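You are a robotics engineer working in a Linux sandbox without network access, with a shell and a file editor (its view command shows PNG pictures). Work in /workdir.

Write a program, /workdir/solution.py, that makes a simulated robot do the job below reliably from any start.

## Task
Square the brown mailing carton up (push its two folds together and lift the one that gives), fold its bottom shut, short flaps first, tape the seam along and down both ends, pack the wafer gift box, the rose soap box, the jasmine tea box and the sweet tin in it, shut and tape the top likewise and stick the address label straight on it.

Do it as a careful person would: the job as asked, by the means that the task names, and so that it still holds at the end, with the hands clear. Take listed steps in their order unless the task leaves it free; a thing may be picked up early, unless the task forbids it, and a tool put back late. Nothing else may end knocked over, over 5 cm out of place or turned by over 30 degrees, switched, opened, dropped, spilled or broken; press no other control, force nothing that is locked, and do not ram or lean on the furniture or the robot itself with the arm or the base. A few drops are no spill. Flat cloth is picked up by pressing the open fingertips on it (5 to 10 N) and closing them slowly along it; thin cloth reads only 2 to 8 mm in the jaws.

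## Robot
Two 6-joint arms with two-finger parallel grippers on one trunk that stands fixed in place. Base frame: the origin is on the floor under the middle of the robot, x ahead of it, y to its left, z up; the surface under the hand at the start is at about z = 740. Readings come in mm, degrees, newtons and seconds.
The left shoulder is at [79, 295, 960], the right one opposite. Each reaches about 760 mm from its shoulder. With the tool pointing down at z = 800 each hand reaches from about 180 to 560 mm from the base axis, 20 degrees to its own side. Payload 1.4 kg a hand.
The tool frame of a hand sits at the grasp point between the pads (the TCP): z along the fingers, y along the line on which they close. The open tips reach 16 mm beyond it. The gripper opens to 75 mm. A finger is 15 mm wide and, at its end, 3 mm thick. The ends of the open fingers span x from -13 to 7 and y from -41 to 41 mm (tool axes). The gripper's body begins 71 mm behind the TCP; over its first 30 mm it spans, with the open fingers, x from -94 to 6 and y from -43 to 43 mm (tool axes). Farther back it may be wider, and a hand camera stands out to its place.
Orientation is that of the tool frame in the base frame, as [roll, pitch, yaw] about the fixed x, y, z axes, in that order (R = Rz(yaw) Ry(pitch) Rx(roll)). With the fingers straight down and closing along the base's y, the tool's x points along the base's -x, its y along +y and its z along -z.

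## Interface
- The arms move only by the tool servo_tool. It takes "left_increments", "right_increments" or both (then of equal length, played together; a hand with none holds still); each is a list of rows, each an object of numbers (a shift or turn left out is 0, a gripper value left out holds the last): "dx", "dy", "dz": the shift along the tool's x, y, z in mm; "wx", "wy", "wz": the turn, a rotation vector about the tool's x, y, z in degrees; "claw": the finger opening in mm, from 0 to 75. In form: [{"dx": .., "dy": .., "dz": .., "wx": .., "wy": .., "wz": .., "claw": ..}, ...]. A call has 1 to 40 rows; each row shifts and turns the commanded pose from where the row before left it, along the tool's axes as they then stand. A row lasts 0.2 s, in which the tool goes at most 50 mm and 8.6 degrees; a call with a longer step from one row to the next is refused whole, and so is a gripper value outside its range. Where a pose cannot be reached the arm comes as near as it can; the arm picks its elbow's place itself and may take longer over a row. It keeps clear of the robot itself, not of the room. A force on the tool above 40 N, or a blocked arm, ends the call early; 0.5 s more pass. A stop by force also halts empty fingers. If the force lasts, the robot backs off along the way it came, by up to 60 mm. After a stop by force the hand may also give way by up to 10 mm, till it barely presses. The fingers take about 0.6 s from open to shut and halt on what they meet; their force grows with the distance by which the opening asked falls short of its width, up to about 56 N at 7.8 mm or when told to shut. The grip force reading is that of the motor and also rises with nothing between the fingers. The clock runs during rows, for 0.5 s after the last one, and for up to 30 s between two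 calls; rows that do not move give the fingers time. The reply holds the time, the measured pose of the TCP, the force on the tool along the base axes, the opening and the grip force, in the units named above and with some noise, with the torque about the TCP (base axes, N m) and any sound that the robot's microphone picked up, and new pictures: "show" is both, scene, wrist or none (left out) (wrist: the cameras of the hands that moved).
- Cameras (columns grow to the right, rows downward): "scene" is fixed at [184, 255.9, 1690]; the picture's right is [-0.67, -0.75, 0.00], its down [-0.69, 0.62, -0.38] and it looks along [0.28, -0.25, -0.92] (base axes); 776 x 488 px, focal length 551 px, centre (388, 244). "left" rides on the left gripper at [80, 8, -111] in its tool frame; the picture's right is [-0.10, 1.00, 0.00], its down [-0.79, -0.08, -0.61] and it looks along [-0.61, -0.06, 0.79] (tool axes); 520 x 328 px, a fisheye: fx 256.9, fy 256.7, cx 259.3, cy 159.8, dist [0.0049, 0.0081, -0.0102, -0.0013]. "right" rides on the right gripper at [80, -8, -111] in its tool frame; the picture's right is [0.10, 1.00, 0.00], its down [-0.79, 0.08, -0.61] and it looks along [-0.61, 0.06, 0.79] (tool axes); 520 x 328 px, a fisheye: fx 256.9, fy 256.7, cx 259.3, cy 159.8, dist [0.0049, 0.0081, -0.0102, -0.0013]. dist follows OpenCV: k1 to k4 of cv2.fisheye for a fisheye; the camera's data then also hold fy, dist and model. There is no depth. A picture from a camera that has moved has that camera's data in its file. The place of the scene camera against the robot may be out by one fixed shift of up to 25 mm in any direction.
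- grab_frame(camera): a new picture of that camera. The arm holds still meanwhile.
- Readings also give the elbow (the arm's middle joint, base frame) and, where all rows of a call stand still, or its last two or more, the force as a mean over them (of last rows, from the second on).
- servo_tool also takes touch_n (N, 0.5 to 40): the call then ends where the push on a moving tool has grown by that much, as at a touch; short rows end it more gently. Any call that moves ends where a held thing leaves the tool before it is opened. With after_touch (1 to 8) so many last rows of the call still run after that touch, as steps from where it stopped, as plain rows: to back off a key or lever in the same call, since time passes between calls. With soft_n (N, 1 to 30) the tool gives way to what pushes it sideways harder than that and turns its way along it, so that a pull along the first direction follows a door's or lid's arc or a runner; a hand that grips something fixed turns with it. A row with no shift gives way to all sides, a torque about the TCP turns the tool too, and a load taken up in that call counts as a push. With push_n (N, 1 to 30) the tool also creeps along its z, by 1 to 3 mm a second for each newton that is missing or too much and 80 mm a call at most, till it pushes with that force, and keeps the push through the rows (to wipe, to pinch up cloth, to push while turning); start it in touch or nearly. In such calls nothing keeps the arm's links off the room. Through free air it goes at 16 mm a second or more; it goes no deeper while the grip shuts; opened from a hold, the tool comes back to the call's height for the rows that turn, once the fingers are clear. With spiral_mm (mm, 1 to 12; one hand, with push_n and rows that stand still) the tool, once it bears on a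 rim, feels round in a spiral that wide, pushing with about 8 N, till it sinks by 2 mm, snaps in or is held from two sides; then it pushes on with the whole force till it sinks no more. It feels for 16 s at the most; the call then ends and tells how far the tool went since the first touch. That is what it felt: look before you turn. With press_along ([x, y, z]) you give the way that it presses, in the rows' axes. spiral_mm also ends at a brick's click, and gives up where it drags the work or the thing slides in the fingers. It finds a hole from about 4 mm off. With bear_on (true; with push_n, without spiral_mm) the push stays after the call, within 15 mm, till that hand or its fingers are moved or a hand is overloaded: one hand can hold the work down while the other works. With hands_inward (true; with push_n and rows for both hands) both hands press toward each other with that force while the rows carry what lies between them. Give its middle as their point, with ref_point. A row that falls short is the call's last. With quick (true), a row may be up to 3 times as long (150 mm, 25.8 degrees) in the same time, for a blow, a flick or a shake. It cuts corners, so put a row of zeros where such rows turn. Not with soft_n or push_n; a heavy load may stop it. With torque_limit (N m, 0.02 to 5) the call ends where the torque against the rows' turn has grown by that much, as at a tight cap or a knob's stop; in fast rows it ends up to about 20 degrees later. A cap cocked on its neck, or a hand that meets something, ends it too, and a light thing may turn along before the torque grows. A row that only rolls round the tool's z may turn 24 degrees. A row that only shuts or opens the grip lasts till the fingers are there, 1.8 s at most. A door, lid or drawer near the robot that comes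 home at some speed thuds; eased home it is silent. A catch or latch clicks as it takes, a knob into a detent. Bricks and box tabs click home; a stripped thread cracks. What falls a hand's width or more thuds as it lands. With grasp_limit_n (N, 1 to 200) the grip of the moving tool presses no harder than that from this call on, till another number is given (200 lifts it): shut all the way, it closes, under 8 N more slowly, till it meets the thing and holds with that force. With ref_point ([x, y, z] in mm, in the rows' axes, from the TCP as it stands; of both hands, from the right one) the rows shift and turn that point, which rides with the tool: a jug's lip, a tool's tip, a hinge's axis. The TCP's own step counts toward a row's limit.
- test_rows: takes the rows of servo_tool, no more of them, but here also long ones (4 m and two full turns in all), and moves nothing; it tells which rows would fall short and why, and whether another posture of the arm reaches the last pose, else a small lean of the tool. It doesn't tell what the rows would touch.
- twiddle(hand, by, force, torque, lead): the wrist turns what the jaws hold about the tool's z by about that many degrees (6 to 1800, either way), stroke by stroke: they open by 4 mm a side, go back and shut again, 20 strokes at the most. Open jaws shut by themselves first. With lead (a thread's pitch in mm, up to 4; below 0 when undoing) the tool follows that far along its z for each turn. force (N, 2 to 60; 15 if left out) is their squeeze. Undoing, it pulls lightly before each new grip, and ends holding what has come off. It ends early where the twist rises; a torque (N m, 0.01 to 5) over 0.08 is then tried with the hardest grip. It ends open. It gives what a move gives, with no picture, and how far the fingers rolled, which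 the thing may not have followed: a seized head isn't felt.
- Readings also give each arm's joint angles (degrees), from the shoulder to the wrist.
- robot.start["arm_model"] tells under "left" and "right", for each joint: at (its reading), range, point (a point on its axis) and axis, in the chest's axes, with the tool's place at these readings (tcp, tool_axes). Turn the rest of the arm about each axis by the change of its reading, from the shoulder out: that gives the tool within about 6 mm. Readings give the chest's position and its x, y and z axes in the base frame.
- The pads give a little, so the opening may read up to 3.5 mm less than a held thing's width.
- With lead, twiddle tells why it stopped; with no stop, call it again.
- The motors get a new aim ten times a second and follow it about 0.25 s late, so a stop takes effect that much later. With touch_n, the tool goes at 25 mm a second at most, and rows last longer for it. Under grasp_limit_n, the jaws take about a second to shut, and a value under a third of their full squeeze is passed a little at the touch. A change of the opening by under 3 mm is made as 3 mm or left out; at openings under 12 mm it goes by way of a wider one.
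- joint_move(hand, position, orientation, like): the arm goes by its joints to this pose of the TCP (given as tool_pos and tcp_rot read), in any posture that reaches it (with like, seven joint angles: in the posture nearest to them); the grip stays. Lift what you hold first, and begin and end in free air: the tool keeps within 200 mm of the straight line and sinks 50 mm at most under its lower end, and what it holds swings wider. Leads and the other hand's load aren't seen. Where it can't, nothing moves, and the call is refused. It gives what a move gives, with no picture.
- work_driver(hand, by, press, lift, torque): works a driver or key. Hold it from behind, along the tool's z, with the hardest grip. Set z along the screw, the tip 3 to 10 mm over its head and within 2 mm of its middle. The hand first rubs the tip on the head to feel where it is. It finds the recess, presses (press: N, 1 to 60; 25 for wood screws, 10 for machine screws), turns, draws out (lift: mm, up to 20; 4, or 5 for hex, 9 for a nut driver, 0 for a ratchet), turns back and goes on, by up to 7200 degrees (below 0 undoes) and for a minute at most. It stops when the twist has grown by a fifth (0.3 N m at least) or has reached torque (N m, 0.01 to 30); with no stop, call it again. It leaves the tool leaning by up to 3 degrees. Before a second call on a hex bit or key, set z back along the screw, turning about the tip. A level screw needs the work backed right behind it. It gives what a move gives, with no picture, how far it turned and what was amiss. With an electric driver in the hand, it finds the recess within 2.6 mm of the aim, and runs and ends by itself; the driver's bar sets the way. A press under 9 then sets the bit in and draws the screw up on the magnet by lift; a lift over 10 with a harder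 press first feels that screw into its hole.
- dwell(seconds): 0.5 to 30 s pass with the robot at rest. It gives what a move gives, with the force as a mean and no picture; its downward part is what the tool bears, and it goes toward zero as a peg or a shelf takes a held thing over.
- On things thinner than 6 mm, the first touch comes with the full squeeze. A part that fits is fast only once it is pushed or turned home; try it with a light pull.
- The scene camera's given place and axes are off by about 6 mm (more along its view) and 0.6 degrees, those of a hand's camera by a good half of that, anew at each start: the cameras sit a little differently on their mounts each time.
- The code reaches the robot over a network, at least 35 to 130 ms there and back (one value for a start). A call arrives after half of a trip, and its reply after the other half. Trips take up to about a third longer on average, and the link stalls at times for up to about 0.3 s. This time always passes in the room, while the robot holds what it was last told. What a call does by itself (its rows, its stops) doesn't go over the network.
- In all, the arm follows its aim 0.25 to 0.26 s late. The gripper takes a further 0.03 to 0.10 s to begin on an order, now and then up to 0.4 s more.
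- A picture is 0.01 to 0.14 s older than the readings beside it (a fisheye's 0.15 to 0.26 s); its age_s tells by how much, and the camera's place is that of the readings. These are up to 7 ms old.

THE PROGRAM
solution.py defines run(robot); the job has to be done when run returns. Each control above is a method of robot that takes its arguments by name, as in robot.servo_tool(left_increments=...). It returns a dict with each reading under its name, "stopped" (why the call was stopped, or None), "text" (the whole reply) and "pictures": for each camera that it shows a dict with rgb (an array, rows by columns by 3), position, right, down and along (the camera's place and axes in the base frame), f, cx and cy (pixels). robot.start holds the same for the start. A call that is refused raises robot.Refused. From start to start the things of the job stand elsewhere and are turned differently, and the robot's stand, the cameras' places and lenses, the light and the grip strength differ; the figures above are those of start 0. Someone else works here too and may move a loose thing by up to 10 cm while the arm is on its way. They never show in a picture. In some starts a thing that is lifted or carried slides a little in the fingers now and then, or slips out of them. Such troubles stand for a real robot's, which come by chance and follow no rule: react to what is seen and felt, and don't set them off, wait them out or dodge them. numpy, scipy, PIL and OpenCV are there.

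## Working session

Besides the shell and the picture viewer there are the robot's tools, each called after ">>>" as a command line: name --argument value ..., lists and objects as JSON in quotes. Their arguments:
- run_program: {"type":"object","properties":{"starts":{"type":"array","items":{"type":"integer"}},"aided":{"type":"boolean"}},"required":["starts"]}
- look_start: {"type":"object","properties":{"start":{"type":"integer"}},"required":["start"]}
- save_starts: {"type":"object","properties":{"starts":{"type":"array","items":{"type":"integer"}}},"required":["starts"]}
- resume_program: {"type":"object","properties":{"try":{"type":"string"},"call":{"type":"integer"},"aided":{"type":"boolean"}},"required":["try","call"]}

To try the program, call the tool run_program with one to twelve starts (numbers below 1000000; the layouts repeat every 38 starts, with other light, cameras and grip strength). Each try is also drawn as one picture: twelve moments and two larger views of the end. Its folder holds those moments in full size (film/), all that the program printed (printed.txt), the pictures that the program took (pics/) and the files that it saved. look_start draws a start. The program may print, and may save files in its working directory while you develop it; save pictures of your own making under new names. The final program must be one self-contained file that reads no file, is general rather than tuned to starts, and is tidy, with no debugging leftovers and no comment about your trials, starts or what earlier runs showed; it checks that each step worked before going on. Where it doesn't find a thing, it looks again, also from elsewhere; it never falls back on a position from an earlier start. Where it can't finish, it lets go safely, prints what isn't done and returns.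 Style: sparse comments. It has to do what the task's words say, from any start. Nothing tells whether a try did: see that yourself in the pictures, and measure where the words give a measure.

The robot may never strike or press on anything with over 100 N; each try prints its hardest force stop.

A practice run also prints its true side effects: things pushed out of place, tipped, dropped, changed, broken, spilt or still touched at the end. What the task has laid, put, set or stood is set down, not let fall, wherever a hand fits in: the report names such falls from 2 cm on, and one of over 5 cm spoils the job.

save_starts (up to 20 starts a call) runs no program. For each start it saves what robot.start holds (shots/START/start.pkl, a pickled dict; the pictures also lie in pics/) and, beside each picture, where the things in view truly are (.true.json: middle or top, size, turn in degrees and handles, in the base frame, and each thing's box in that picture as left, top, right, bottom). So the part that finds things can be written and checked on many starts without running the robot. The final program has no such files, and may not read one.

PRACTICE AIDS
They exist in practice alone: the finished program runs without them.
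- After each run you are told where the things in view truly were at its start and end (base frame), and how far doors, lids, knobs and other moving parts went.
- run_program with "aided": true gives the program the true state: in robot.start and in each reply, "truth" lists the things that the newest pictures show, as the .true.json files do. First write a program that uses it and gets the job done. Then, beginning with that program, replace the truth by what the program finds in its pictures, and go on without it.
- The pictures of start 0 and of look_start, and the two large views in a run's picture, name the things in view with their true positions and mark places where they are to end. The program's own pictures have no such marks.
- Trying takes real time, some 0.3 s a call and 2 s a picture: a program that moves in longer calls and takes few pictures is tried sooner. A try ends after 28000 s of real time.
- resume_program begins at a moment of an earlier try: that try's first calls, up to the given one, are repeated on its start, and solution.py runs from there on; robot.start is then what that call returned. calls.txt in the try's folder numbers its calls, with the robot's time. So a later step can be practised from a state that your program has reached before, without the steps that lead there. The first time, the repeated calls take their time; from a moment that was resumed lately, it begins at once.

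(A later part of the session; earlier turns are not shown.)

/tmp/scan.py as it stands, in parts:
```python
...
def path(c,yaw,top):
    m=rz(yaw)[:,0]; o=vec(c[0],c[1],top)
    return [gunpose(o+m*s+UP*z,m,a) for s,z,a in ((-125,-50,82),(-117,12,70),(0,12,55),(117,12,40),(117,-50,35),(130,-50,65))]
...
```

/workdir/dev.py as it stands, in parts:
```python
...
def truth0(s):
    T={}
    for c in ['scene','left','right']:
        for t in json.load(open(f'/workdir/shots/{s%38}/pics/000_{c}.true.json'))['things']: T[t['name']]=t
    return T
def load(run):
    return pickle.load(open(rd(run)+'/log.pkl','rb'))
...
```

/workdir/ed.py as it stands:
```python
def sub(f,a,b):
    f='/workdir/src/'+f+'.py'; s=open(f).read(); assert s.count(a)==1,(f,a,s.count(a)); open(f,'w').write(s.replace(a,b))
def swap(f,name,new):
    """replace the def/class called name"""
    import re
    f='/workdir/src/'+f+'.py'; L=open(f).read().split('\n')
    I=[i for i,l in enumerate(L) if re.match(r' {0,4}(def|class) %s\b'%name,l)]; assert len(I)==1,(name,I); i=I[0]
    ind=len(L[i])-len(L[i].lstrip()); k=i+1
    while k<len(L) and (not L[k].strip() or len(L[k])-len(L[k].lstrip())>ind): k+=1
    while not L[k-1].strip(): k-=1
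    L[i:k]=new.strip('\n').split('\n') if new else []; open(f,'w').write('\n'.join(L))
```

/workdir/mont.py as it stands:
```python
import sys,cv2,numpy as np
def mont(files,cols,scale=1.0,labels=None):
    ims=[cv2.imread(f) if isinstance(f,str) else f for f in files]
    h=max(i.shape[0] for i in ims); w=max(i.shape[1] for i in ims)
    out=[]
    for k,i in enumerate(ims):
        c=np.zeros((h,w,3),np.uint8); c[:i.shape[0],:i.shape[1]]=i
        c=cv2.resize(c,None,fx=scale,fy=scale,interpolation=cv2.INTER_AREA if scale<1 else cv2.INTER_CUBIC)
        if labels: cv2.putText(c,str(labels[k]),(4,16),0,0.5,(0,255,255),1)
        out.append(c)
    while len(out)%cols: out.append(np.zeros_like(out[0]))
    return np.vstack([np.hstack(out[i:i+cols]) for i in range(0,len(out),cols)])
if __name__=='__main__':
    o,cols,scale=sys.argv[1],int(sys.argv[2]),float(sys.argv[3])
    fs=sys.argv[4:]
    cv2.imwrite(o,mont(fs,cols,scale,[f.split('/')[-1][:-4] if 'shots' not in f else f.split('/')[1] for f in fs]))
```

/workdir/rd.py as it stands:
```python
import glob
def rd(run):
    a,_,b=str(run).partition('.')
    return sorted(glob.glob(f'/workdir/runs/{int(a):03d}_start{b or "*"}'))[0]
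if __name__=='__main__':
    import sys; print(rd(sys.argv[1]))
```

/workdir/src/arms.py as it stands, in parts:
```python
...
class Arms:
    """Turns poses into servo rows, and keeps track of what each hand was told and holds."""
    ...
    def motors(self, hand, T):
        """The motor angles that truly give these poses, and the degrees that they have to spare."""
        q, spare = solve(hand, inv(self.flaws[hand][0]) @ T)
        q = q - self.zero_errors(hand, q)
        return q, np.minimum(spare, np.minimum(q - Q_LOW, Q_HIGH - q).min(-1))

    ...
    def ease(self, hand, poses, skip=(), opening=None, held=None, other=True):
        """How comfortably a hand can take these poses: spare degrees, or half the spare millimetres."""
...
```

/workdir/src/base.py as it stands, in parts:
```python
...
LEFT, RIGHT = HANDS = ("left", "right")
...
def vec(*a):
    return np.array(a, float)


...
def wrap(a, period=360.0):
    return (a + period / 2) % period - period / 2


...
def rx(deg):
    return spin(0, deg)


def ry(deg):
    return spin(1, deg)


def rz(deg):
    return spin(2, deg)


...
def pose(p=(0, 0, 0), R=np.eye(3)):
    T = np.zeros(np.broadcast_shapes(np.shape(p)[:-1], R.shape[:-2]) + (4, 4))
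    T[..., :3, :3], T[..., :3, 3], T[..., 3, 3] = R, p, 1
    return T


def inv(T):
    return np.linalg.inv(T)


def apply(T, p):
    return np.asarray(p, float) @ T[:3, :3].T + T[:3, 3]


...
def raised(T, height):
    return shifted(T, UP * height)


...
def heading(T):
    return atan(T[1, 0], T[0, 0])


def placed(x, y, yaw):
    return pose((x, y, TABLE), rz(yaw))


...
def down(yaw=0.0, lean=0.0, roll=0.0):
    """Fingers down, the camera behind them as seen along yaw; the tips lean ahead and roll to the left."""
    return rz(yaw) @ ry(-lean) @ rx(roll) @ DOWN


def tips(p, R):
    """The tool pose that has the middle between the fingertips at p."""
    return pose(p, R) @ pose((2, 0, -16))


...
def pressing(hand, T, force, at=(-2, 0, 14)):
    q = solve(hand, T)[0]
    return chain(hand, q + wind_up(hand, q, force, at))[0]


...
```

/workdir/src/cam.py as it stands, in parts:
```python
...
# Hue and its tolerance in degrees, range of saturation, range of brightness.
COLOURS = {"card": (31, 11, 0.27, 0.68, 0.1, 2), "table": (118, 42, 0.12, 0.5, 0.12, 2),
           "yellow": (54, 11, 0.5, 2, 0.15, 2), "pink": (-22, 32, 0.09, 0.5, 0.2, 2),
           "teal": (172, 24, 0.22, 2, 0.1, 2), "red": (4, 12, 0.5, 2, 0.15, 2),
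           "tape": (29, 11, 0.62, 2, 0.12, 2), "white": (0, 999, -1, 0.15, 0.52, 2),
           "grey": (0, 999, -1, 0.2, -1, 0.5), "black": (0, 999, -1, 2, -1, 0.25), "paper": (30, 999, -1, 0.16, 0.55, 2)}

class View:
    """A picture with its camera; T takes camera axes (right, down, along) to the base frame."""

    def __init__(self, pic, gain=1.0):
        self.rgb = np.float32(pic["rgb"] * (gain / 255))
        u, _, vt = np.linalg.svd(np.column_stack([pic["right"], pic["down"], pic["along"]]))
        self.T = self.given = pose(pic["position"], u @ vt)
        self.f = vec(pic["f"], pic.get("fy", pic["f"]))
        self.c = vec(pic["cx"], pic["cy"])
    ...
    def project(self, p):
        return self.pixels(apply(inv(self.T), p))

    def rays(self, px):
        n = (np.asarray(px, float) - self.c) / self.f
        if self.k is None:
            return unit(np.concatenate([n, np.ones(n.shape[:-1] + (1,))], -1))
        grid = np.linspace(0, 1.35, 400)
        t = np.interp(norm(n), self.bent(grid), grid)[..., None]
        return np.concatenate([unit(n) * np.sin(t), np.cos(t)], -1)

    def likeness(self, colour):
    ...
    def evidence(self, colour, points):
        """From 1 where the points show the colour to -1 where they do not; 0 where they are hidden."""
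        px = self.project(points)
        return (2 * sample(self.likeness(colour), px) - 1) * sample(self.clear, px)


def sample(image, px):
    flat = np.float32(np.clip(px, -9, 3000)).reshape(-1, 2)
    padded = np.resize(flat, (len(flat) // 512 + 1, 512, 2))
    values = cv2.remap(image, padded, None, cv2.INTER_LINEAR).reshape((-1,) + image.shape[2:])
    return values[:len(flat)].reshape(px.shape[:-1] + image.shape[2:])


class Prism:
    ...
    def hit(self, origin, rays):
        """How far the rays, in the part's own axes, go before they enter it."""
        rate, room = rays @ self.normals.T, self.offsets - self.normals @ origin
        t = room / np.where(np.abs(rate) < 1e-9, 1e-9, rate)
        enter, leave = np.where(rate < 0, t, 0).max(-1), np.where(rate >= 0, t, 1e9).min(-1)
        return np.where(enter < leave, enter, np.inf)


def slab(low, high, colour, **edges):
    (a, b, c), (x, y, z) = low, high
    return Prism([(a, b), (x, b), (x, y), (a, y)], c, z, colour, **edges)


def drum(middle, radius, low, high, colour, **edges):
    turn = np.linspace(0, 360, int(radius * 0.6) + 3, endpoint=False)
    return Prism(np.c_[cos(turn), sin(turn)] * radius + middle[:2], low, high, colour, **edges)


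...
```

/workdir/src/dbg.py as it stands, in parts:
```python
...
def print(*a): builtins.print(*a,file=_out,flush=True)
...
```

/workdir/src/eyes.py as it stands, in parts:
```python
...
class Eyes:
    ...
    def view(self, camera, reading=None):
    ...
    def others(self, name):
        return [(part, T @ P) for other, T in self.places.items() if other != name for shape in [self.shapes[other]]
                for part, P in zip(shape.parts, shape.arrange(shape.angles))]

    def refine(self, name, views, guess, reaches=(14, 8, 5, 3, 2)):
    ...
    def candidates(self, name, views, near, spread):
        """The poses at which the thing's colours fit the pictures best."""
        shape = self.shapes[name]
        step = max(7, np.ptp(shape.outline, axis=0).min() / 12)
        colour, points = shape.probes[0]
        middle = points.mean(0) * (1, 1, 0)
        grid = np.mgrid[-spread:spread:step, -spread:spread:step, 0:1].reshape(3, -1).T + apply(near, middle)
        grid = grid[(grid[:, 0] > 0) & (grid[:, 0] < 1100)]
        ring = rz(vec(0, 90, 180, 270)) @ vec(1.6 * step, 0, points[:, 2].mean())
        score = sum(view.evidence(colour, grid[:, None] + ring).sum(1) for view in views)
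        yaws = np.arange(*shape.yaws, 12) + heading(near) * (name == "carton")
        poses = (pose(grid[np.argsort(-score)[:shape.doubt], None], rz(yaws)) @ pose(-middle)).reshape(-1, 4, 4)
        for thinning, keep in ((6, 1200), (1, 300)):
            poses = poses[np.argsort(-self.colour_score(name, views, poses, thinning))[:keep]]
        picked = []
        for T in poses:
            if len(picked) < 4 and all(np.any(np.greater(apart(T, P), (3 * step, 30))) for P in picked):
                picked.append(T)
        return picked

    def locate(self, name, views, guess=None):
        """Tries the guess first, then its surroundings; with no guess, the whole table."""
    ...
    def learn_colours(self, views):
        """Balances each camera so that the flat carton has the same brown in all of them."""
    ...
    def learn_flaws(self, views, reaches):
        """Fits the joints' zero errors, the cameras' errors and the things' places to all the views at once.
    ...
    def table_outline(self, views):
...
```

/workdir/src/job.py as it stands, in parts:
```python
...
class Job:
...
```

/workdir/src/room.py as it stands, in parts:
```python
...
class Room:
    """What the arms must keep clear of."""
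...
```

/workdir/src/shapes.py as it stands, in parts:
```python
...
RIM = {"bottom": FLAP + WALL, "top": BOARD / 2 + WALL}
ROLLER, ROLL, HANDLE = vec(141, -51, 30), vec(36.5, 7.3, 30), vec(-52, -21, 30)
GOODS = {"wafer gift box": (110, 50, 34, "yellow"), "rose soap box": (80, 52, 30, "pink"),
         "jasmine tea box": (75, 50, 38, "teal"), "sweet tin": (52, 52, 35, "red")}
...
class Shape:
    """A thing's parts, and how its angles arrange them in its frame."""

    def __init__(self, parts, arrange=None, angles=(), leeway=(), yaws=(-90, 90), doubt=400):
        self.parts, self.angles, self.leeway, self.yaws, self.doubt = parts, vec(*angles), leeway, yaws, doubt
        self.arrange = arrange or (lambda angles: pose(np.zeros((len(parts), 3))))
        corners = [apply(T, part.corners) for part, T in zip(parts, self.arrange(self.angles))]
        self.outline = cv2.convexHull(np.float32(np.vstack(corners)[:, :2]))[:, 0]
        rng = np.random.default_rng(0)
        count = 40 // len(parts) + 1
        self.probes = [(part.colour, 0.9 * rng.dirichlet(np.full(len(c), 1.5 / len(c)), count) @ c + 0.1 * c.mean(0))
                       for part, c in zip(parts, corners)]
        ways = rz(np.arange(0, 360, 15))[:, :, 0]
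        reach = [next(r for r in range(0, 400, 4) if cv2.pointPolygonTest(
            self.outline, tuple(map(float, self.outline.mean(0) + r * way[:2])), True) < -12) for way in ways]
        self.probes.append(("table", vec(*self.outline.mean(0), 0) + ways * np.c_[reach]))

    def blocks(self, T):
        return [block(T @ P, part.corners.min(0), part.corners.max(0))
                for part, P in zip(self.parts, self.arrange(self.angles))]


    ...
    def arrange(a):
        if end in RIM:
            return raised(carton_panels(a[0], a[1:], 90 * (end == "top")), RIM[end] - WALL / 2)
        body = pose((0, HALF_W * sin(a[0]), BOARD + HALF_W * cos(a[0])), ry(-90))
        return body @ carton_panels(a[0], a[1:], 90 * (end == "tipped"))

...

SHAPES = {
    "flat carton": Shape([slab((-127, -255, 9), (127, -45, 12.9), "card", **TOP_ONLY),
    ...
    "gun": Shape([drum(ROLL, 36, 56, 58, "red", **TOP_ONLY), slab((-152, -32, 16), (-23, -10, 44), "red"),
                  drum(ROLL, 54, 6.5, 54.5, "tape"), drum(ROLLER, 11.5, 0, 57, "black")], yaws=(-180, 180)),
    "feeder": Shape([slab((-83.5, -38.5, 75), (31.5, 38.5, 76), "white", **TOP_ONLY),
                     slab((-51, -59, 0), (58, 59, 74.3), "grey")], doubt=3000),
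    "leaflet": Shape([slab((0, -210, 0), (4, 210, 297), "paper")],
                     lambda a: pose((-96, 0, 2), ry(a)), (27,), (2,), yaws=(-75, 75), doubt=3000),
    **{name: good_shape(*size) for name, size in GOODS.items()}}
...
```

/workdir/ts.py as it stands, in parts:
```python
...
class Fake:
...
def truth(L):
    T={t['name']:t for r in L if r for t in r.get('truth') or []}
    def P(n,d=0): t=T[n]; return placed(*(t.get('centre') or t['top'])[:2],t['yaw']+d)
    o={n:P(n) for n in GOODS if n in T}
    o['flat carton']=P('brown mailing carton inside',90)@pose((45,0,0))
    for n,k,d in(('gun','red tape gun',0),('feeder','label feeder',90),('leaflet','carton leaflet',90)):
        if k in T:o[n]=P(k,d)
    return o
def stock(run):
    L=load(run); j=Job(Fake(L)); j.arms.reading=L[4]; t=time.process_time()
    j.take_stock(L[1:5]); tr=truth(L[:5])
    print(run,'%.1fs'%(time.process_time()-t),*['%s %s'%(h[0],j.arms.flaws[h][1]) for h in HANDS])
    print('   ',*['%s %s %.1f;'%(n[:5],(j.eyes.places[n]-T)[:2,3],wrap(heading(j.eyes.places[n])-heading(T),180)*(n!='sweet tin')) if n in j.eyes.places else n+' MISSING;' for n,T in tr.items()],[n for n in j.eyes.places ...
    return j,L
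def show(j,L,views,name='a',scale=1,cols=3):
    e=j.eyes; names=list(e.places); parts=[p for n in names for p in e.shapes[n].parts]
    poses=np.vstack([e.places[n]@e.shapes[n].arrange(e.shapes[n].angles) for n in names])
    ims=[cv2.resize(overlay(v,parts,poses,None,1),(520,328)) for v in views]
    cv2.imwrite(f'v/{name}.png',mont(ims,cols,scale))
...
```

```bash
cd /workdir && export OMP_NUM_THREADS=1 OPENBLAS_NUM_THREADS=1 && cat > /tmp/p.py <<'EOF'
import sys; sys.path.insert(0,'/workdir')
from ts import *
j,L=stock('47.20'); e=j.eyes
V=[e.view('scene',L[4])]+[e.view(h,r) for r in L[1:5] for h in HANDS]
T=truth(L)['leaflet']
r=e.refine('leaflet',V,T); print(r['T'][:2,3]-T[:2,3],heading(r['T'])-heading(T),r['angles'],r['count'],r['share'],r['colour'])
e.places['leaflet']=T; e.places['gun']=truth(L)['gun']
show(j,L,[V[i] for i in(0,3,4,6,2,8)],scale=.8)
for v in (V[0],V[6]):
    p=apply(T@e.shapes['leaflet'].arrange(vec(27))[0],[(0,y,z) for y in(-205,205,0) for z in(10,100,200,292)])
    print(np.round(sample(v.hsv,v.project(p))*(1,100,100)).T)
EOF
python3 /tmp/p.py | tail -8
```

```text
    wafer [ 2.2 -2.1] -0.4; rose  [ 2.7 -1.8] -1.3; jasmi [ 1.9 -2.5] -0.1; sweet [ 2.4 -2.9] -0.0; flat  [ 0.  -3.3] -0.2; gun MISSING; feede [ 2.6 -0.9] 0.0; leaflet MISSING; []
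[ 3.8 -4.1] -0.2557174204205701 [28.4] 588 0.46043453 7.6817393
[[ 26.  39.  56.   0.  49.  41.  37.  38.  45.  35.  37.  36.]
 [  4.  10.   9.   0.   9.   9.  10.  10.   9.  12.  11.   9.]
 [ 40.  98.  91.   0.  91. 108. 108. 115.  99.  88.  84.  96.]]
[[  0.   0.   0.   0.  70.  93. 111. 101.   0.   0.   0.   0.]
 [  0.   0.   0.   0.   8.  12.   3.   2.   0.   0.   0.   0.]
 [  0.   0.   0.   0.  89.  80.  79.  81.   0.   0.   0.   0.]]
```

View /workdir/v/a.png

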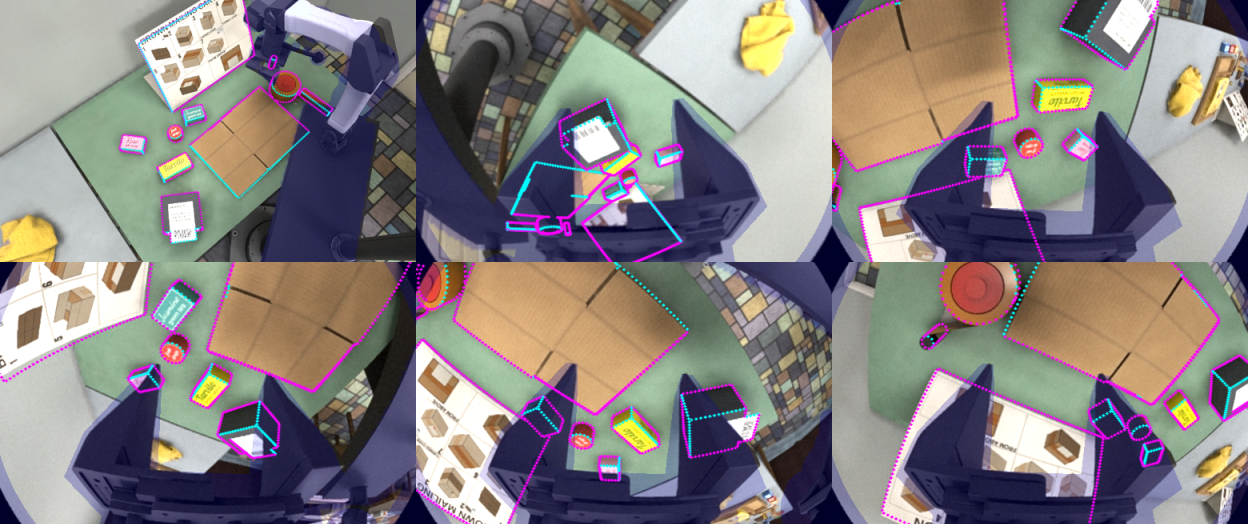

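```bash
cd /workdir && export OMP_NUM_THREADS=1 OPENBLAS_NUM_THREADS=1 && cat > /tmp/e.py <<'EOF'
import sys; sys.path.insert(0,'/workdir')
from ed import *
sub('cam','''        """From 1 where the points show the colour to -1 where they do not; 0 where they are hidden."""
        px = self.project(points)
        return (2 * sample(self.likeness(colour), px) - 1) * sample(self.clear, px)''','''        """From 1 where the points show the colour to -0.5 where they do not; 0 where they are hidden."""
        px = self.project(points)
        return (1.5 * sample(self.likeness(colour), px) - 0.5) * sample(self.clear, px)''')
sub('shapes','''yaws=(-90, 90), doubt=400):''','''yaws=(-90, 90), doubt=400, probes=None):''')
sub('shapes','''np.arange(0, 360, 15))[:, :, 0]''','''np.arange(0, 360, 22.5))[:, :, 0]''')
sub('shapes','''        self.probes.append(("table", vec(*self.outline.mean(0), 0) + ways * np.c_[reach]))''','''        self.probes = probes or inner + [("table", vec(*self.outline.mean(0), 0) + ways * np.c_[reach])]''')
sub('shapes','''        self.probes = [(part.colour, 0.9 * rng.dirichlet(np.full(len(c), 1.5 / len(c)), count) @ c + 0.1 * c.mean(0))
                       for part''','''        inner = [(part.colour, 0.9 * rng.dirichlet(np.full(len(c), 1.5 / len(c)), count) @ c + 0.1 * c.mean(0))
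                 for part''')
sub('shapes','''    "leaflet": Shape([slab((0, -210, 0), (4, 210, 297), "paper")],
                     lambda a: pose((-96, 0, 2), ry(a)), (27,), (2,), yaws=(-75, 75), doubt=3000),''','''    "leaflet": leaflet_shape(),''')
sub('shapes','''SHAPES = {''','''def leaflet_shape():
    sheet, across = pose((-96, 0, 2), ry(28)), range(-200, 201, 25)
    margin = [(0, y, 14) for y in across] + list(product([0], (-203, 203), range(40, 290, 40)))
    table = [(-110, y, 0) for y in across] + list(product((-90, -70, -50), (-228, 228), [0]))
    return Shape([slab((0, -210, 0), (1, 210, 297), "paper")], lambda a: sheet[None], doubt=20000,
                 probes=[("paper", apply(sheet, margin)), ("table", vec(*table))])


SHAPES = {''')
EOF
python3 /tmp/e.py && (python3 ts.py 47.11 47.27 47.6 47.35 > /tmp/a.txt 2>&1 & python3 ts.py 47.20 47.3 47.0 47.18 > /tmp/b.txt 2>&1; wait; cat /tmp/a.txt /tmp/b.txt | grep -E 'gun|leafl|^47|feeder')
```

```text
   gun [(385, 0.64, 153), (384, 0.64, 153), (387, 0.64, 153), (193, 0.37, 52)]
   feeder [(459, 0.9, 173)]
   leaflet [(252, 0.27, 205), (393, 0.52, 179), (58, 0.07, 173), (741, 0.81, 214)]
47.11 11.7s l [ 0.3 -0.1 -0.7  2.1 -0.3 -1.8] r [-0.1 -0.7 -0.9 -1.7  0.   0. ]
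    wafer [3.9 1.7] 0.4; rose  [3.9 1.9] -0.4; jasmi [4.7 1.3] 0.4; sweet [4.  1.7] 0.0; flat  [3.4 1.5] -0.5; gun [2.9 4.1] -0.7; feede [3.8 1.4] 0.0; ['leaflet']
   gun [(480, 0.78, 130)]
   feeder [(365, 0.72, 186)]
   leaflet [(102, 0.11, 199), (205, 0.28, 193), (54, 0.06, 165), (136, 0.16, 198)]
47.27 11.1s l [ 0.3  0.5  0.6 -2.8 -0.1  0.8] r [-0.3 -0.9 -1.   5.4 -0.3 -1.5]
    wafer [4.7 3.5] -0.2; rose  [3.1 1.1] -0.5; jasmi [3.1 1.8] -1.0; sweet [2.6 0.3] -0.0; flat  [2.2 0.8] -0.6; gun [0.2 4.3] -0.6; feede [3.8 5.9] -0.6; []
   gun [(635, 0.78, 212)]
   feeder [(113, 0.22, 208), (577, 0.95, 204)]
   leaflet [(621, 0.81, 167)]
47.6 10.9s l [0.  0.2 0.2 0.5 0.3 3.2] r [ 0.1  0.4 -0.8  4.9  0.1 -4.5]
    wafer [ 1.  -3.9] -0.6; rose  [-0.6 -4.7] -0.2; jasmi [ 0.1 -4.7] -0.5; sweet [ 0.  -4.1] -0.0; flat  [-0.3 -4.1] -0.3; gun [-2.1 -1.2] -0.2; feede [ 1.1 -3.8] 0.0; ['leaflet']
   gun [(558, 0.87, 151)]
   feeder [(494, 0.81, 186)]
   leaflet [(81, 0.1, 88), (99, 0.11, 149), (96, 0.11, 184), (69, 0.08, 197)]
47.35 10.9s l [ 0.4  0.3  1.3  1.3  0.8 -3. ] r [-0.1  0.4  0.4 -0.3 -0.7 -0.8]
    wafer [ 1.4 -2. ] -0.2; rose  [ 1.4 -3.8] 0.2; jasmi [ 1.2 -2.9] 0.8; sweet [ 1.3 -4.5] 0.0; flat  [ 1.  -4.7] -0.5; gun [ 0.3 -3.6] -0.7; feede [ 1.6 -1.2] -0.5; []
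   gun [(161, 0.69, 31), (162, 0.69, 31), (7, 0.07, 18), (12, 0.11, 20)]
   feeder [(630, 0.89, 248)]
   leaflet [(25, 0.03, 171), (40, 0.05, 179), (478, 0.72, 190)]
47.20 11.8s l [ 0.2 -0.1 -0.2  0.5  0.4  4.1] r [ 0.  -1.1 -1.5  4.1  0.7  3. ]
    wafer [ 2.1 -2. ] -0.5; rose  [ 2.8 -2. ] -1.6; jasmi [ 1.6 -2.1] -0.3; sweet [ 2.1 -2.7] -0.0; flat  [ 0.4 -2.5] -0.4; gun [1.9 2. ] -1.5; feede [ 2.7 -1.1] -0.0; leafl [ 3.2 -3.5] -0.4; []
   gun [(5, 0.02, 11), (0, 0.0, 20), (8, 0.04, 18), (22, 0.27, 19)]
   feeder [(304, 0.68, 139), (76, 0.2, 139), (75, 0.19, 140), (57, 0.14, 120)]
   leaflet [(63, 0.07, 178), (63, 0.07, 177), (113, 0.13, 178), (201, 0.26, 180)]
47.3 11.2s l [ 0.5  0.1 -0.   0.1  1.9  1.8] r [-0.2 -0.2 -1.3  2.1  0.7  0.1]
    wafer [ 5.4 -0.8] -0.6; rose  [ 4.9 -4. ] -1.4; jasmi [ 4.  -1.6] -0.4; sweet [ 3.5 -2.3] 0.0; flat  [ 0.6 -1.1] -1.2; gun MISSING; feede [5.4 0.6] -0.4; leaflet MISSING; []
   gun [(590, 0.85, 172)]
   feeder [(64, 0.16, 151), (421, 0.93, 164)]
   leaflet [(22, 0.03, 180), (26, 0.03, 178), (243, 0.25, 186), (78, 0.1, 165)]
47.0 10.9s l [ 0.1  0.3  0.4  1.  -0.5  0.9] r [-0.2  0.  -0.4  4.5 -2.6  1. ]
    wafer [1.1 5.9] 0.3; rose  [2.7 3.2] 0.6; jasmi [2.3 5. ] 0.2; sweet [2.6 4.4] -0.0; flat  [1.3 1.8] -0.0; gun [3.1 3.5] 0.1; feede [0.5 4.8] -0.0; []
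   gun [(514, 0.81, 158)]
   feeder [(554, 0.9, 194)]
   leaflet [(53, 0.08, 84), (57, 0.09, 93), (53, 0.08, 81), (72, 0.09, 171)]
47.18 10.8s l [ 0.2 -0.3  0.5  0.6  0.3  1.9] r [ 0.   0.2  0.1  1.1  0.7 -2.5]
    wafer [2.7 0.2] -0.7; rose  [ 0.7 -3.2] 0.2; jasmi [ 2.5 -1.9] -0.1; sweet [ 0.2 -4.3] 0.0; flat  [-0.  -2.9] -0.8; gun [-0.8 -2. ] -0.2; feede [2.2 0.9] -0.9; []
```

```bash
cd /workdir && export OMP_NUM_THREADS=1 OPENBLAS_NUM_THREADS=1 && cat > /tmp/e.py <<'EOF'
import sys; sys.path.insert(0,'/workdir')
from ed import *
sub('shapes','''    return Shape([slab((0, -210, 0), (1, 210, 297), "paper")], lambda a: sheet[None], doubt=20000,
                 probes=[("paper", apply(sheet, margin)), ("table", vec(*table))])''','''    drawings = list(product([0], (-148, -135, -122, -13, 0, 13, 122, 135, 148), (45, 130, 215)))
    return Shape([slab((0, -210, 0), (1, 210, 297), "paper")], lambda a: sheet[None], doubt=20000,
                 probes=[("paper", apply(sheet, margin)), ("table", vec(*table)), ("card", apply(sheet, drawings))])''')
sub('eyes','np.arange(*shape.yaws, 12)','np.arange(*shape.yaws, min(12, 3000 / np.ptp(shape.outline, axis=0).max()))')
sub('eyes','len(picked) < 4','len(picked) < 6')
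sub('eyes','((6, 1200), (1, 300))','((5, 1500), (1, 400))')
EOF
python3 /tmp/e.py; cat > /tmp/p.py <<'EOF'
import sys; sys.path.insert(0,'/workdir')
from ts import *
for run in sys.argv[1:]:
    j,L=stock(run); e=j.eyes
    V=[e.view('scene',L[4])]+[e.view(h,r) for r in L[1:5] for h in HANDS]
    O=e.others(''); S={}
    for v in V:
        px=np.indices((v.w//2,v.h//2)).T*2.; R=v.rays(px)
        D=np.array([p.hit((inv(T)@v.T)[:3,3],R@(inv(T)@v.T)[:3,:3].T) for p,T in O]); lab=np.where(np.isfinite(D.min(0)),D.argmin(0),-1)
        for i,(p,T) in enumerate(O):
            m=ndimage.binary_erosion(lab==i)&(sample(v.clear,px)>.9)
            S.setdefault((p.colour,len(p.corners)),[]).append(sample(v.hsv,px[m]) if m.any() else np.zeros((0,3)))
    pickle.dump({k:np.vstack(s) for k,s in S.items()},open(f'/tmp/hsv_{run}.pkl','wb'))
EOF
(python3 /tmp/p.py 47.11 47.27 47.6 47.35 > /tmp/a.txt 2>&1 & python3 /tmp/p.py 47.20 47.3 47.0 47.18 > /tmp/b.txt 2>&1; wait; cat /tmp/a.txt /tmp/b.txt | grep -E '^   leafl|Error'); python3 - <<'EOF'
from dev import *
D=[pickle.load(open(f,'rb')) for f in sorted(glob.glob('/tmp/hsv_*'))]
for k in D[0]:
    c=COLOURS[k[0]]; Q=np.array([np.percentile(np.c_[wrap(d[k][:,0]-c[0])+c[0],d[k][:,1:]*100],(15,50,85),axis=0) for d in D if k in d and len(d[k])])
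    print(k,c,*['%s %d [%d..%d] %d |'%(n,Q[:,0,i].min(),Q[:,1,i].min(),Q[:,1,i].max(),Q[:,2,i].max()) for i,n in enumerate('hsv')])
EOF
```

```text
   leaflet [(742, 0.81, 223)]
   leaflet [(565, 0.77, 216)]
   leaflet [(618, 0.81, 182)]
   leaflet [(698, 0.88, 160)]
   leaflet [(483, 0.73, 200)]
   leaflet [(505, 0.68, 222), (293, 0.46, 151), (205, 0.26, 158), (237, 0.31, 156), (233, 0.32, 143), (295, 0.46, 151)]
   leaflet [(699, 0.85, 200)]
   leaflet [(597, 0.88, 181)]
('card', 8) (31, 11, 0.27, 0.68, 0.1, 2) h 30 [30..31] 32 | s 43 [44..45] 46 | v 54 [69..71] 82 |
('red', 48) (4, 12, 0.5, 2, 0.15, 2) h 2 [3..4] 4 | s 49 [58..72] 75 | v 63 [68..78] 83 |
('red', 8) (4, 12, 0.5, 2, 0.15, 2) h 3 [4..5] 7 | s 46 [67..74] 76 | v 27 [52..63] 77 |
('tape', 70) (29, 11, 0.62, 2, 0.12, 2) h 25 [28..30] 33 | s 45 [70..73] 80 | v 29 [47..61] 79 |
('black', 18) (0, 999, -1, 2, -1, 0.25) h 18 [30..33] 36 | s 8 [49..65] 74 | v 14 [22..27] 45 |
('white', 8) (0, 999, -1, 0.15, 0.52, 2) h -167 [-113..76] 159 | s 1 [2..10] 11 | v 71 [84..123] 127 |
('grey', 8) (0, 999, -1, 0.2, -1, 0.5) h -160 [-139..24] 152 | s 1 [3..7] 11 | v 13 [20..36] 44 |
('paper', 8) (30, 999, -1, 0.16, 0.55, 2) h 25 [29..34] 38 | s 3 [8..13] 31 | v 61 [80..98] 110 |
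('yellow', 8) (54, 11, 0.5, 2, 0.15, 2) h 50 [52..56] 59 | s 51 [62..82] 88 | v 45 [72..101] 117 |
('pink', 8) (-22, 32, 0.09, 0.5, 0.2, 2) h -37 [-21..-11] 0 | s 10 [18..28] 30 | v 40 [76..102] 116 |
('teal', 8) (172, 24, 0.22, 2, 0.1, 2) h 152 [161..169] 172 | s 21 [30..40] 46 | v 25 [52..77] 90 |
('red', 36) (4, 12, 0.5, 2, 0.15, 2) h 4 [6..8] 10 | s 47 [60..64] 69 | v 33 [57..97] 109 |
```

```bash
cd /workdir && export OMP_NUM_THREADS=1 OPENBLAS_NUM_THREADS=1 && cat > /tmp/e.py <<'EOF'
import sys; sys.path.insert(0,'/workdir')
from ed import *
s=open('/workdir/src/cam.py').read()
a=s.index('COLOURS = {'); b=s.index('class View')
s=s[:a]+'''COLOURS = {"card": (31, 11, 0.27, 0.85, 0.1, 2), "tape": (29, 11, 0.58, 2, 0.12, 2),
           "table": (115, 38, 0.12, 0.5, 0.12, 2), "red": (5, 11, 0.42, 2, 0.15, 2),
           "yellow": (54, 11, 0.45, 2, 0.15, 2), "pink": (-20, 30, 0.09, 0.5, 0.2, 2),
           "teal": (170, 22, 0.2, 2, 0.1, 2), "white": (0, 999, -1, 0.16, 0.55, 2),
           "paper": (0, 999, -1, 0.19, 0.55, 2), "grey": (0, 999, -1, 0.17, -1, 0.5),
           "dark": (0, 999, -1, 2, -1, 0.33), "black": (0, 999, -1, 2, -1, 0.25)}


'''+s[b:]
open('/workdir/src/cam.py','w').write(s)
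sub('shapes','drum(ROLLER, 11.5, 0, 57, "black")','drum(ROLLER, 11.5, 0, 57, "dark")')
EOF
python3 /tmp/e.py; cat > /tmp/p.py <<'EOF'
import sys; sys.path.insert(0,'/workdir')
from ts import *
import dev,io,contextlib
for s in range(int(sys.argv[1]),38,2):
    st=pickle.load(open(f'shots/{s}/start.pkl','rb')); j=Job(Fake([st])); e=j.eyes
    tr=truth([dict(truth=list(truth0(s).values()))])
    if os.path.exists(f'runs/047_start{s}'): tr=truth(load(f'47.{s}'))
    e.places=dict(tr)
    V=lambda:[e.view(c,st) for c in('scene',*HANDS)]
    with contextlib.redirect_stdout(io.StringIO()):
        e.learn_colours(V()); e.learn_flaws(V(),(24,16,10,6,3))
        for n in('gun','feeder','leaflet'):
            if n not in e.places: e.locate(n,V())
    o=dict(e.places,**tr); o['table']=e.table_outline(V()); pickle.dump(o,open(f'/tmp/lay{s}.pkl','wb'))
EOF
(python3 /tmp/p.py 0 & python3 /tmp/p.py 1; wait); python3 - <<'EOF'
from dev import *
A=[pickle.load(open(f'/tmp/lay{s}.pkl','rb')) for s in range(38)]; pickle.dump(A,open('layouts.pkl','wb'))
ims=[]
for s,o in enumerate(A):
    im=np.zeros((150,200,3),np.uint8); f=lambda p:np.int32(np.c_[100-np.array(p)[:,1]/6.5,150-np.array(p)[:,0]/6.5])
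    cv2.fillPoly(im,[f(o['table'])],(40,90,40))
    for n,T in o.items():
        if n!='table': cv2.fillPoly(im,[f(apply(T,np.c_[SHAPES[n].outline,0*SHAPES[n].outline[:,0]]))],{'fl':(60,120,170),'gu':(0,0,255),'fe':(150,150,150),'le':(255,255,255),'wa':(0,255,255),'ro':(200,150,255),'ja':(200,200,0),'sw':(0,90,255)}[n[:2]])
    cv2.polylines(im,[f([(0,-390),(175,-390),(175,390),(0,390)])],0,(255,100,100)); cv2.circle(im,tuple(f([(400,-70)])[0]),21,(255,255,255))
    ims.append(im)
cv2.imwrite('v/a.png',mont(ims,7,1,list(range(38))))
EOF
```

```text
(no output)
```

View /workdir/v/a.png

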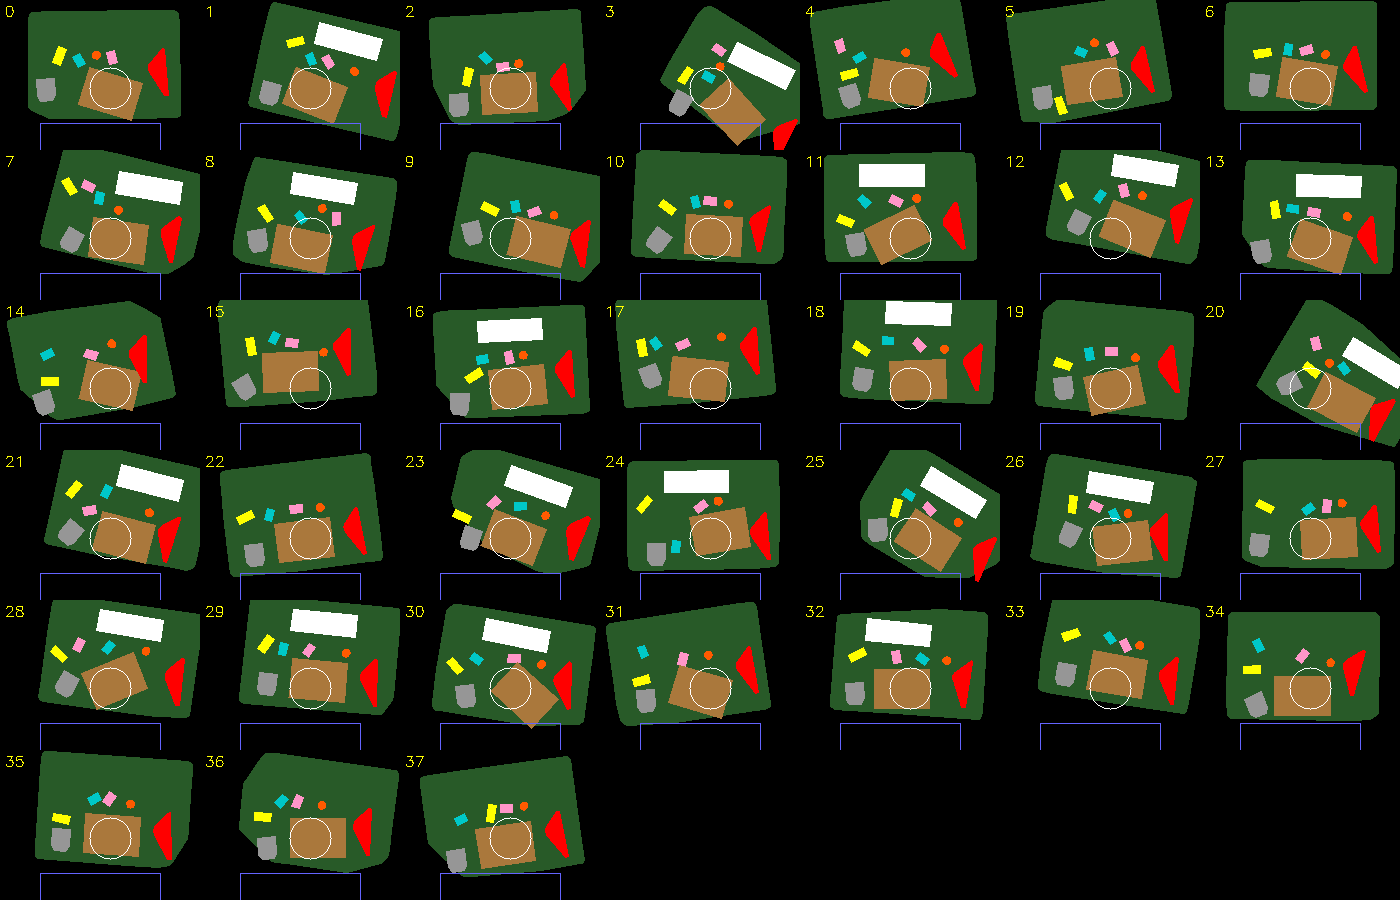

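```bash
cd /workdir && export OMP_NUM_THREADS=1 OPENBLAS_NUM_THREADS=1 && cat >> dev.py <<'EOF'
LAY=pickle.load(open('/workdir/layouts.pkl','rb'))
def bare(s=None):
    class F: start=pickle.load(open('/workdir/shots/0/start.pkl','rb'))
    a=Arms(F,Room())
    if s is not None: a.room.solids.update({n:SHAPES[n].blocks(T) for n,T in LAY[s].items() if n not in('table','flat carton')})
    return a
EOF
cat > /tmp/p.py <<'EOF'
import sys; sys.path.insert(0,'/workdir')
from dev import *
out={}
for s in range(38):
    a=bare(s)
    for n,(x,y,z,_) in GOODS.items():
        G=LAY[s][n]; ok=None
        for roll in (0,10,20,30):
            for h,flip,lean,sg,al in product(HANDS,(0,180) if x!=y else range(0,360,30),(0,15,30,42,52),(1,-1),(0,-(x-50)/2)):
                T=G@pose((0,0,0),rz(flip))@tips((al,0,z-20),down(0,lean,roll*sg))
                if a.ease(h,[T,raised(T,50)],(n,),70,other=False)>0: ok=(roll,lean); break
            if ok: break
        out.setdefault(ok and ok[0],[]).append('%d%s'%(s,n[:2]))
for k,v in out.items(): print(k,len(v),v if k!=0 else '')
EOF
python3 /tmp/p.py
```

```text
0 128 
20 4 ['1wa', '5ja', '21ja', '33wa']
10 13 ['3ro', '5wa', '6wa', '6ro', '7wa', '10ro', '13ja', '17ro', '22ro', '23ja', '25ja', '26ro', '35ro']
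None 6 ['7ro', '12wa', '15ro', '17wa', '18ja', '19ro']
30 1 ['12ja']
```

```bash
cd /workdir && export OMP_NUM_THREADS=1 OPENBLAS_NUM_THREADS=1 && cat > /tmp/p.py <<'EOF'
import sys; sys.path.insert(0,'/workdir')
from dev import *
import re
for c in ['1wa', '5ja', '21ja', '33wa','3ro', '5wa', '6wa', '6ro', '7wa', '10ro', '13ja', '17ro', '22ro', '23ja', '25ja', '26ro', '35ro','7ro', '12wa', '15ro', '17wa', '18ja', '19ro','12ja']:
    s=int(c[:-2]); n=[n for n in GOODS if n[:2]==c[-2:]][0]; x,y,z,_=GOODS[n]; a=bare(s); G=LAY[s][n]; r=[]
    for roll in (0,10,20,30):
        ok=None
        for d in range(0,70,5):
            for h,flip,lean,sg,sd in product(HANDS,(0,180),(0,30,42,50),(1,-1) if roll else (1,),(1,-1)):
                T=G@pose((0,0,0),rz(flip))@tips((22-x/2,0,z-16),down(d*sd,lean,roll*sg))
                if a.motors(h,T)[1]>0 and a.ease(h,[T,raised(T,50)],(n,),70,other=False)>0: ok=d; break
            if ok is not None: break
        r.append(ok)
    print(c,r,end='; ')
EOF
python3 /tmp/p.py
```

```text
1wa [25, 10, 0, 0]; 5ja [25, 10, 0, 0]; 21ja [25, 5, 0, 0]; 33wa [40, 25, 5, 0]; 3ro [10, 0, 0, None]; 5wa [30, 25, 15, 20]; 6wa [10, 0, 0, 0]; 6ro [10, 0, 0, None]; 7wa [5, 0, 0, 0]; 10ro [15, 0, 0, None]; 13ja [10, 0, 0, 0]; 17ro [5, 0, 0, None]; 22ro [5, 0, 0, None]; 23ja [10, 0, 0, 0]; 25ja [15, 0, 0, 0]; 26ro [0, 0, 0, None]; 35ro [5, 0, 0, None]; 7ro [None, None, None, None]; 12wa [30, 20, 10, 5]; 15ro [50, 35, 15, None]; 17wa [10, 10, 5, 0]; 18ja [50, 45, 25, 0]; 19ro [25, 5, 0, None]; 12ja [30, 20, 5, 0]; 
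```

```bash
cd /workdir && export OMP_NUM_THREADS=1 OPENBLAS_NUM_THREADS=1; cat > /tmp/p.py <<'EOF'
import sys; sys.path.insert(0,'/workdir')
from dev import *
a=bare()
def gun_at(S, y, z, angle): return S @ pose((0, y, z), rx(angle) @ vec((0, 0, -1), (-1, 0, 0), (0, 1, 0))) @ pose(-ROLLER)
for lean in (0,-20):
  grip=pose(HANDLE,down(180,lean))
  for yaw in (-20,0,20,40):
    print('lean',lean,'yaw',yaw,'(wall/top/cut100/cut0); y=-200,-140,-70,0')
    for x in (340,380,420,470):
        row=[]
        for y in (-200,-140,-70,0):
            S=placed(x,y,yaw); E=[]
            for end in RIM:
                r=RIM[end]+13
                e=lambda P,F=(0,0,0):min(a.ease(RIGHT,[gun_at(S,*p)@grip for p in P],opening=22,other=False),a.motors(RIGHT,np.array([pressing(RIGHT,gun_at(S,*p)@grip,S[:3,:3]@F,apply(inv(grip),ROLLER)) for p in P]))[1].min())
                E.append([e([(-121,r-83,90),(-121,r,90)],(0,5,0)),e([(-100,r,88),(0,r,88),(100,r,88)],(0,0,-6)),e([(100,r,145)]),e([(0,r,145)])])
            row.append('%3d %3d %3d %3d |'%tuple(np.min(E,0)))
        print('  ',x,*row)
EOF
python3 /tmp/p.py
```

```text
lean 0 yaw -20 (wall/top/cut100/cut0); y=-200,-140,-70,0
   340 -13   8 -108 -101 | -13   4 -67 -111 | -13   0  -7 -115 | -117 -151 -92 -84 |
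   380  -8   9 -68 -109 |  -5  10 -12 -69 |   2   4  -4 -71 |   4   0   2 -10 |
   420  -2  12 -11 -68 |   0  15  -7 -69 |   8   9  -1 -14 |   9   5   5  -6 |
   470   6  19  -4  -9 |   9  20  -2 -10 |   9  14   2  -7 |  11  10   9  -2 |
lean 0 yaw 0 (wall/top/cut100/cut0); y=-200,-140,-70,0
   340  -7   8 -78 -14 |  -8   8 -73 -72 |  -5  11 -13 -77 |   3  13  -5 -66 |
   380  -1  11 -65  -9 |  -2  11 -13 -13 |   0  15  -8 -14 |   9  19  -2 -11 |
   420   5  16  -8  -4 |   5  16  -7  -7 |   8  20  -4  -8 |  10  24   1  -6 |
   470  14  24  -2   1 |  14  24  -1  -1 |  13  28   1  -1 |  13  29   6   0 |
lean 0 yaw 20 (wall/top/cut100/cut0); y=-200,-140,-70,0
   340   5   8 -11  -1 |   1  11 -13  -5 |   1  13 -11  -8 |   6  18  -6  -7 |
   380  13  13  -6   3 |   9  15  -7   0 |   9  18  -6  -2 |  14  23  -1  -2 |
   420  15  18  -1   7 |  15  20  -2   4 |  15  25  -1   2 |  15  30   2   2 |
   470  19  26   4  13 |  18  29   4  10 |  18  35   5   8 |  19  34   8   8 |
lean 0 yaw 40 (wall/top/cut100/cut0); y=-200,-140,-70,0
   340  16   8  -2   9 |  15  10  -4   6 |  14  16  -4   4 |  15  23  -1   3 |
   380  18  10   2  14 |  17  14   0  11 |  16  21   0   9 |  17  29   3   9 |
   420  21  15   7  19 |  20  18   5  16 |  19  26   6  14 |  20  35   8  14 |
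   470  24  23  13  25 |  25  26  12  23 |  24  34  12  21 |  25  38  14  21 |
lean -20 yaw -20 (wall/top/cut100/cut0); y=-200,-140,-70,0
   340   5  23  -8 -51 |   5  19  -6 -19 |   5   0   0  -6 |   5 -74   0  -2 |
   380   6  27  -5 -25 |   6  22  -2  -7 |   6  11   5  -7 |   6 -73  16  -1 |
   420  15  30   1  -2 |  18  25   4  -3 |  20  14  11  -3 |  20 -76  22   3 |
   470  23  34  12   9 |  25  29  13   5 |  32   4  20   5 |  30 -83  30  11 |
lean -20 yaw 0 (wall/top/cut100/cut0); y=-200,-140,-70,0
   340   7  24  -1   2 |   7  28  -4  -3 |   7  27  -1  -3 |   7  22   2  -3 |
   380  16  29   4  16 |  15  32   2   8 |  18  31   5   3 |  22  28  13   3 |
   420  22  32  12  22 |  21  36  10  15 |  24  34  13  11 |  31  28  20  11 |
   470  31  35  23  32 |  30  38  21  26 |  33  38  24  22 |  39  17  30  22 |
lean -20 yaw 20 (wall/top/cut100/cut0); y=-200,-140,-70,0
   340  16  18  12  15 |  18  31   8  23 |  18  33   7  16 |  23  31  12  14 |
   380  26  26  21  18 |  25  35  16  27 |  25  36  16  25 |  29  31  20  23 |
   420  36  33  29  21 |  33  37  25  29 |  33  38  25  34 |  37  32  29  33 |
   470  39  38  35  25 |  39  39  37  32 |  39  39  34  36 |  39  37  34  36 |
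lean -20 yaw 40 (wall/top/cut100/cut0); y=-200,-140,-70,0
   340  25  28  12   8 |  33  31  22  13 |  31  35  23  23 |  33  35  26  34 |
   380  27  31  14  10 |  35  34  23  15 |  39  37  33  24 |  39  39  35  33 |
   420  28  35  16  11 |  36  37  24  16 |  39  38  35  24 |  38  39  36  33 |
   470  30  38  18  12 |  37  38  25  18 |  37  39  34  25 |  37  38  34  31 |
```

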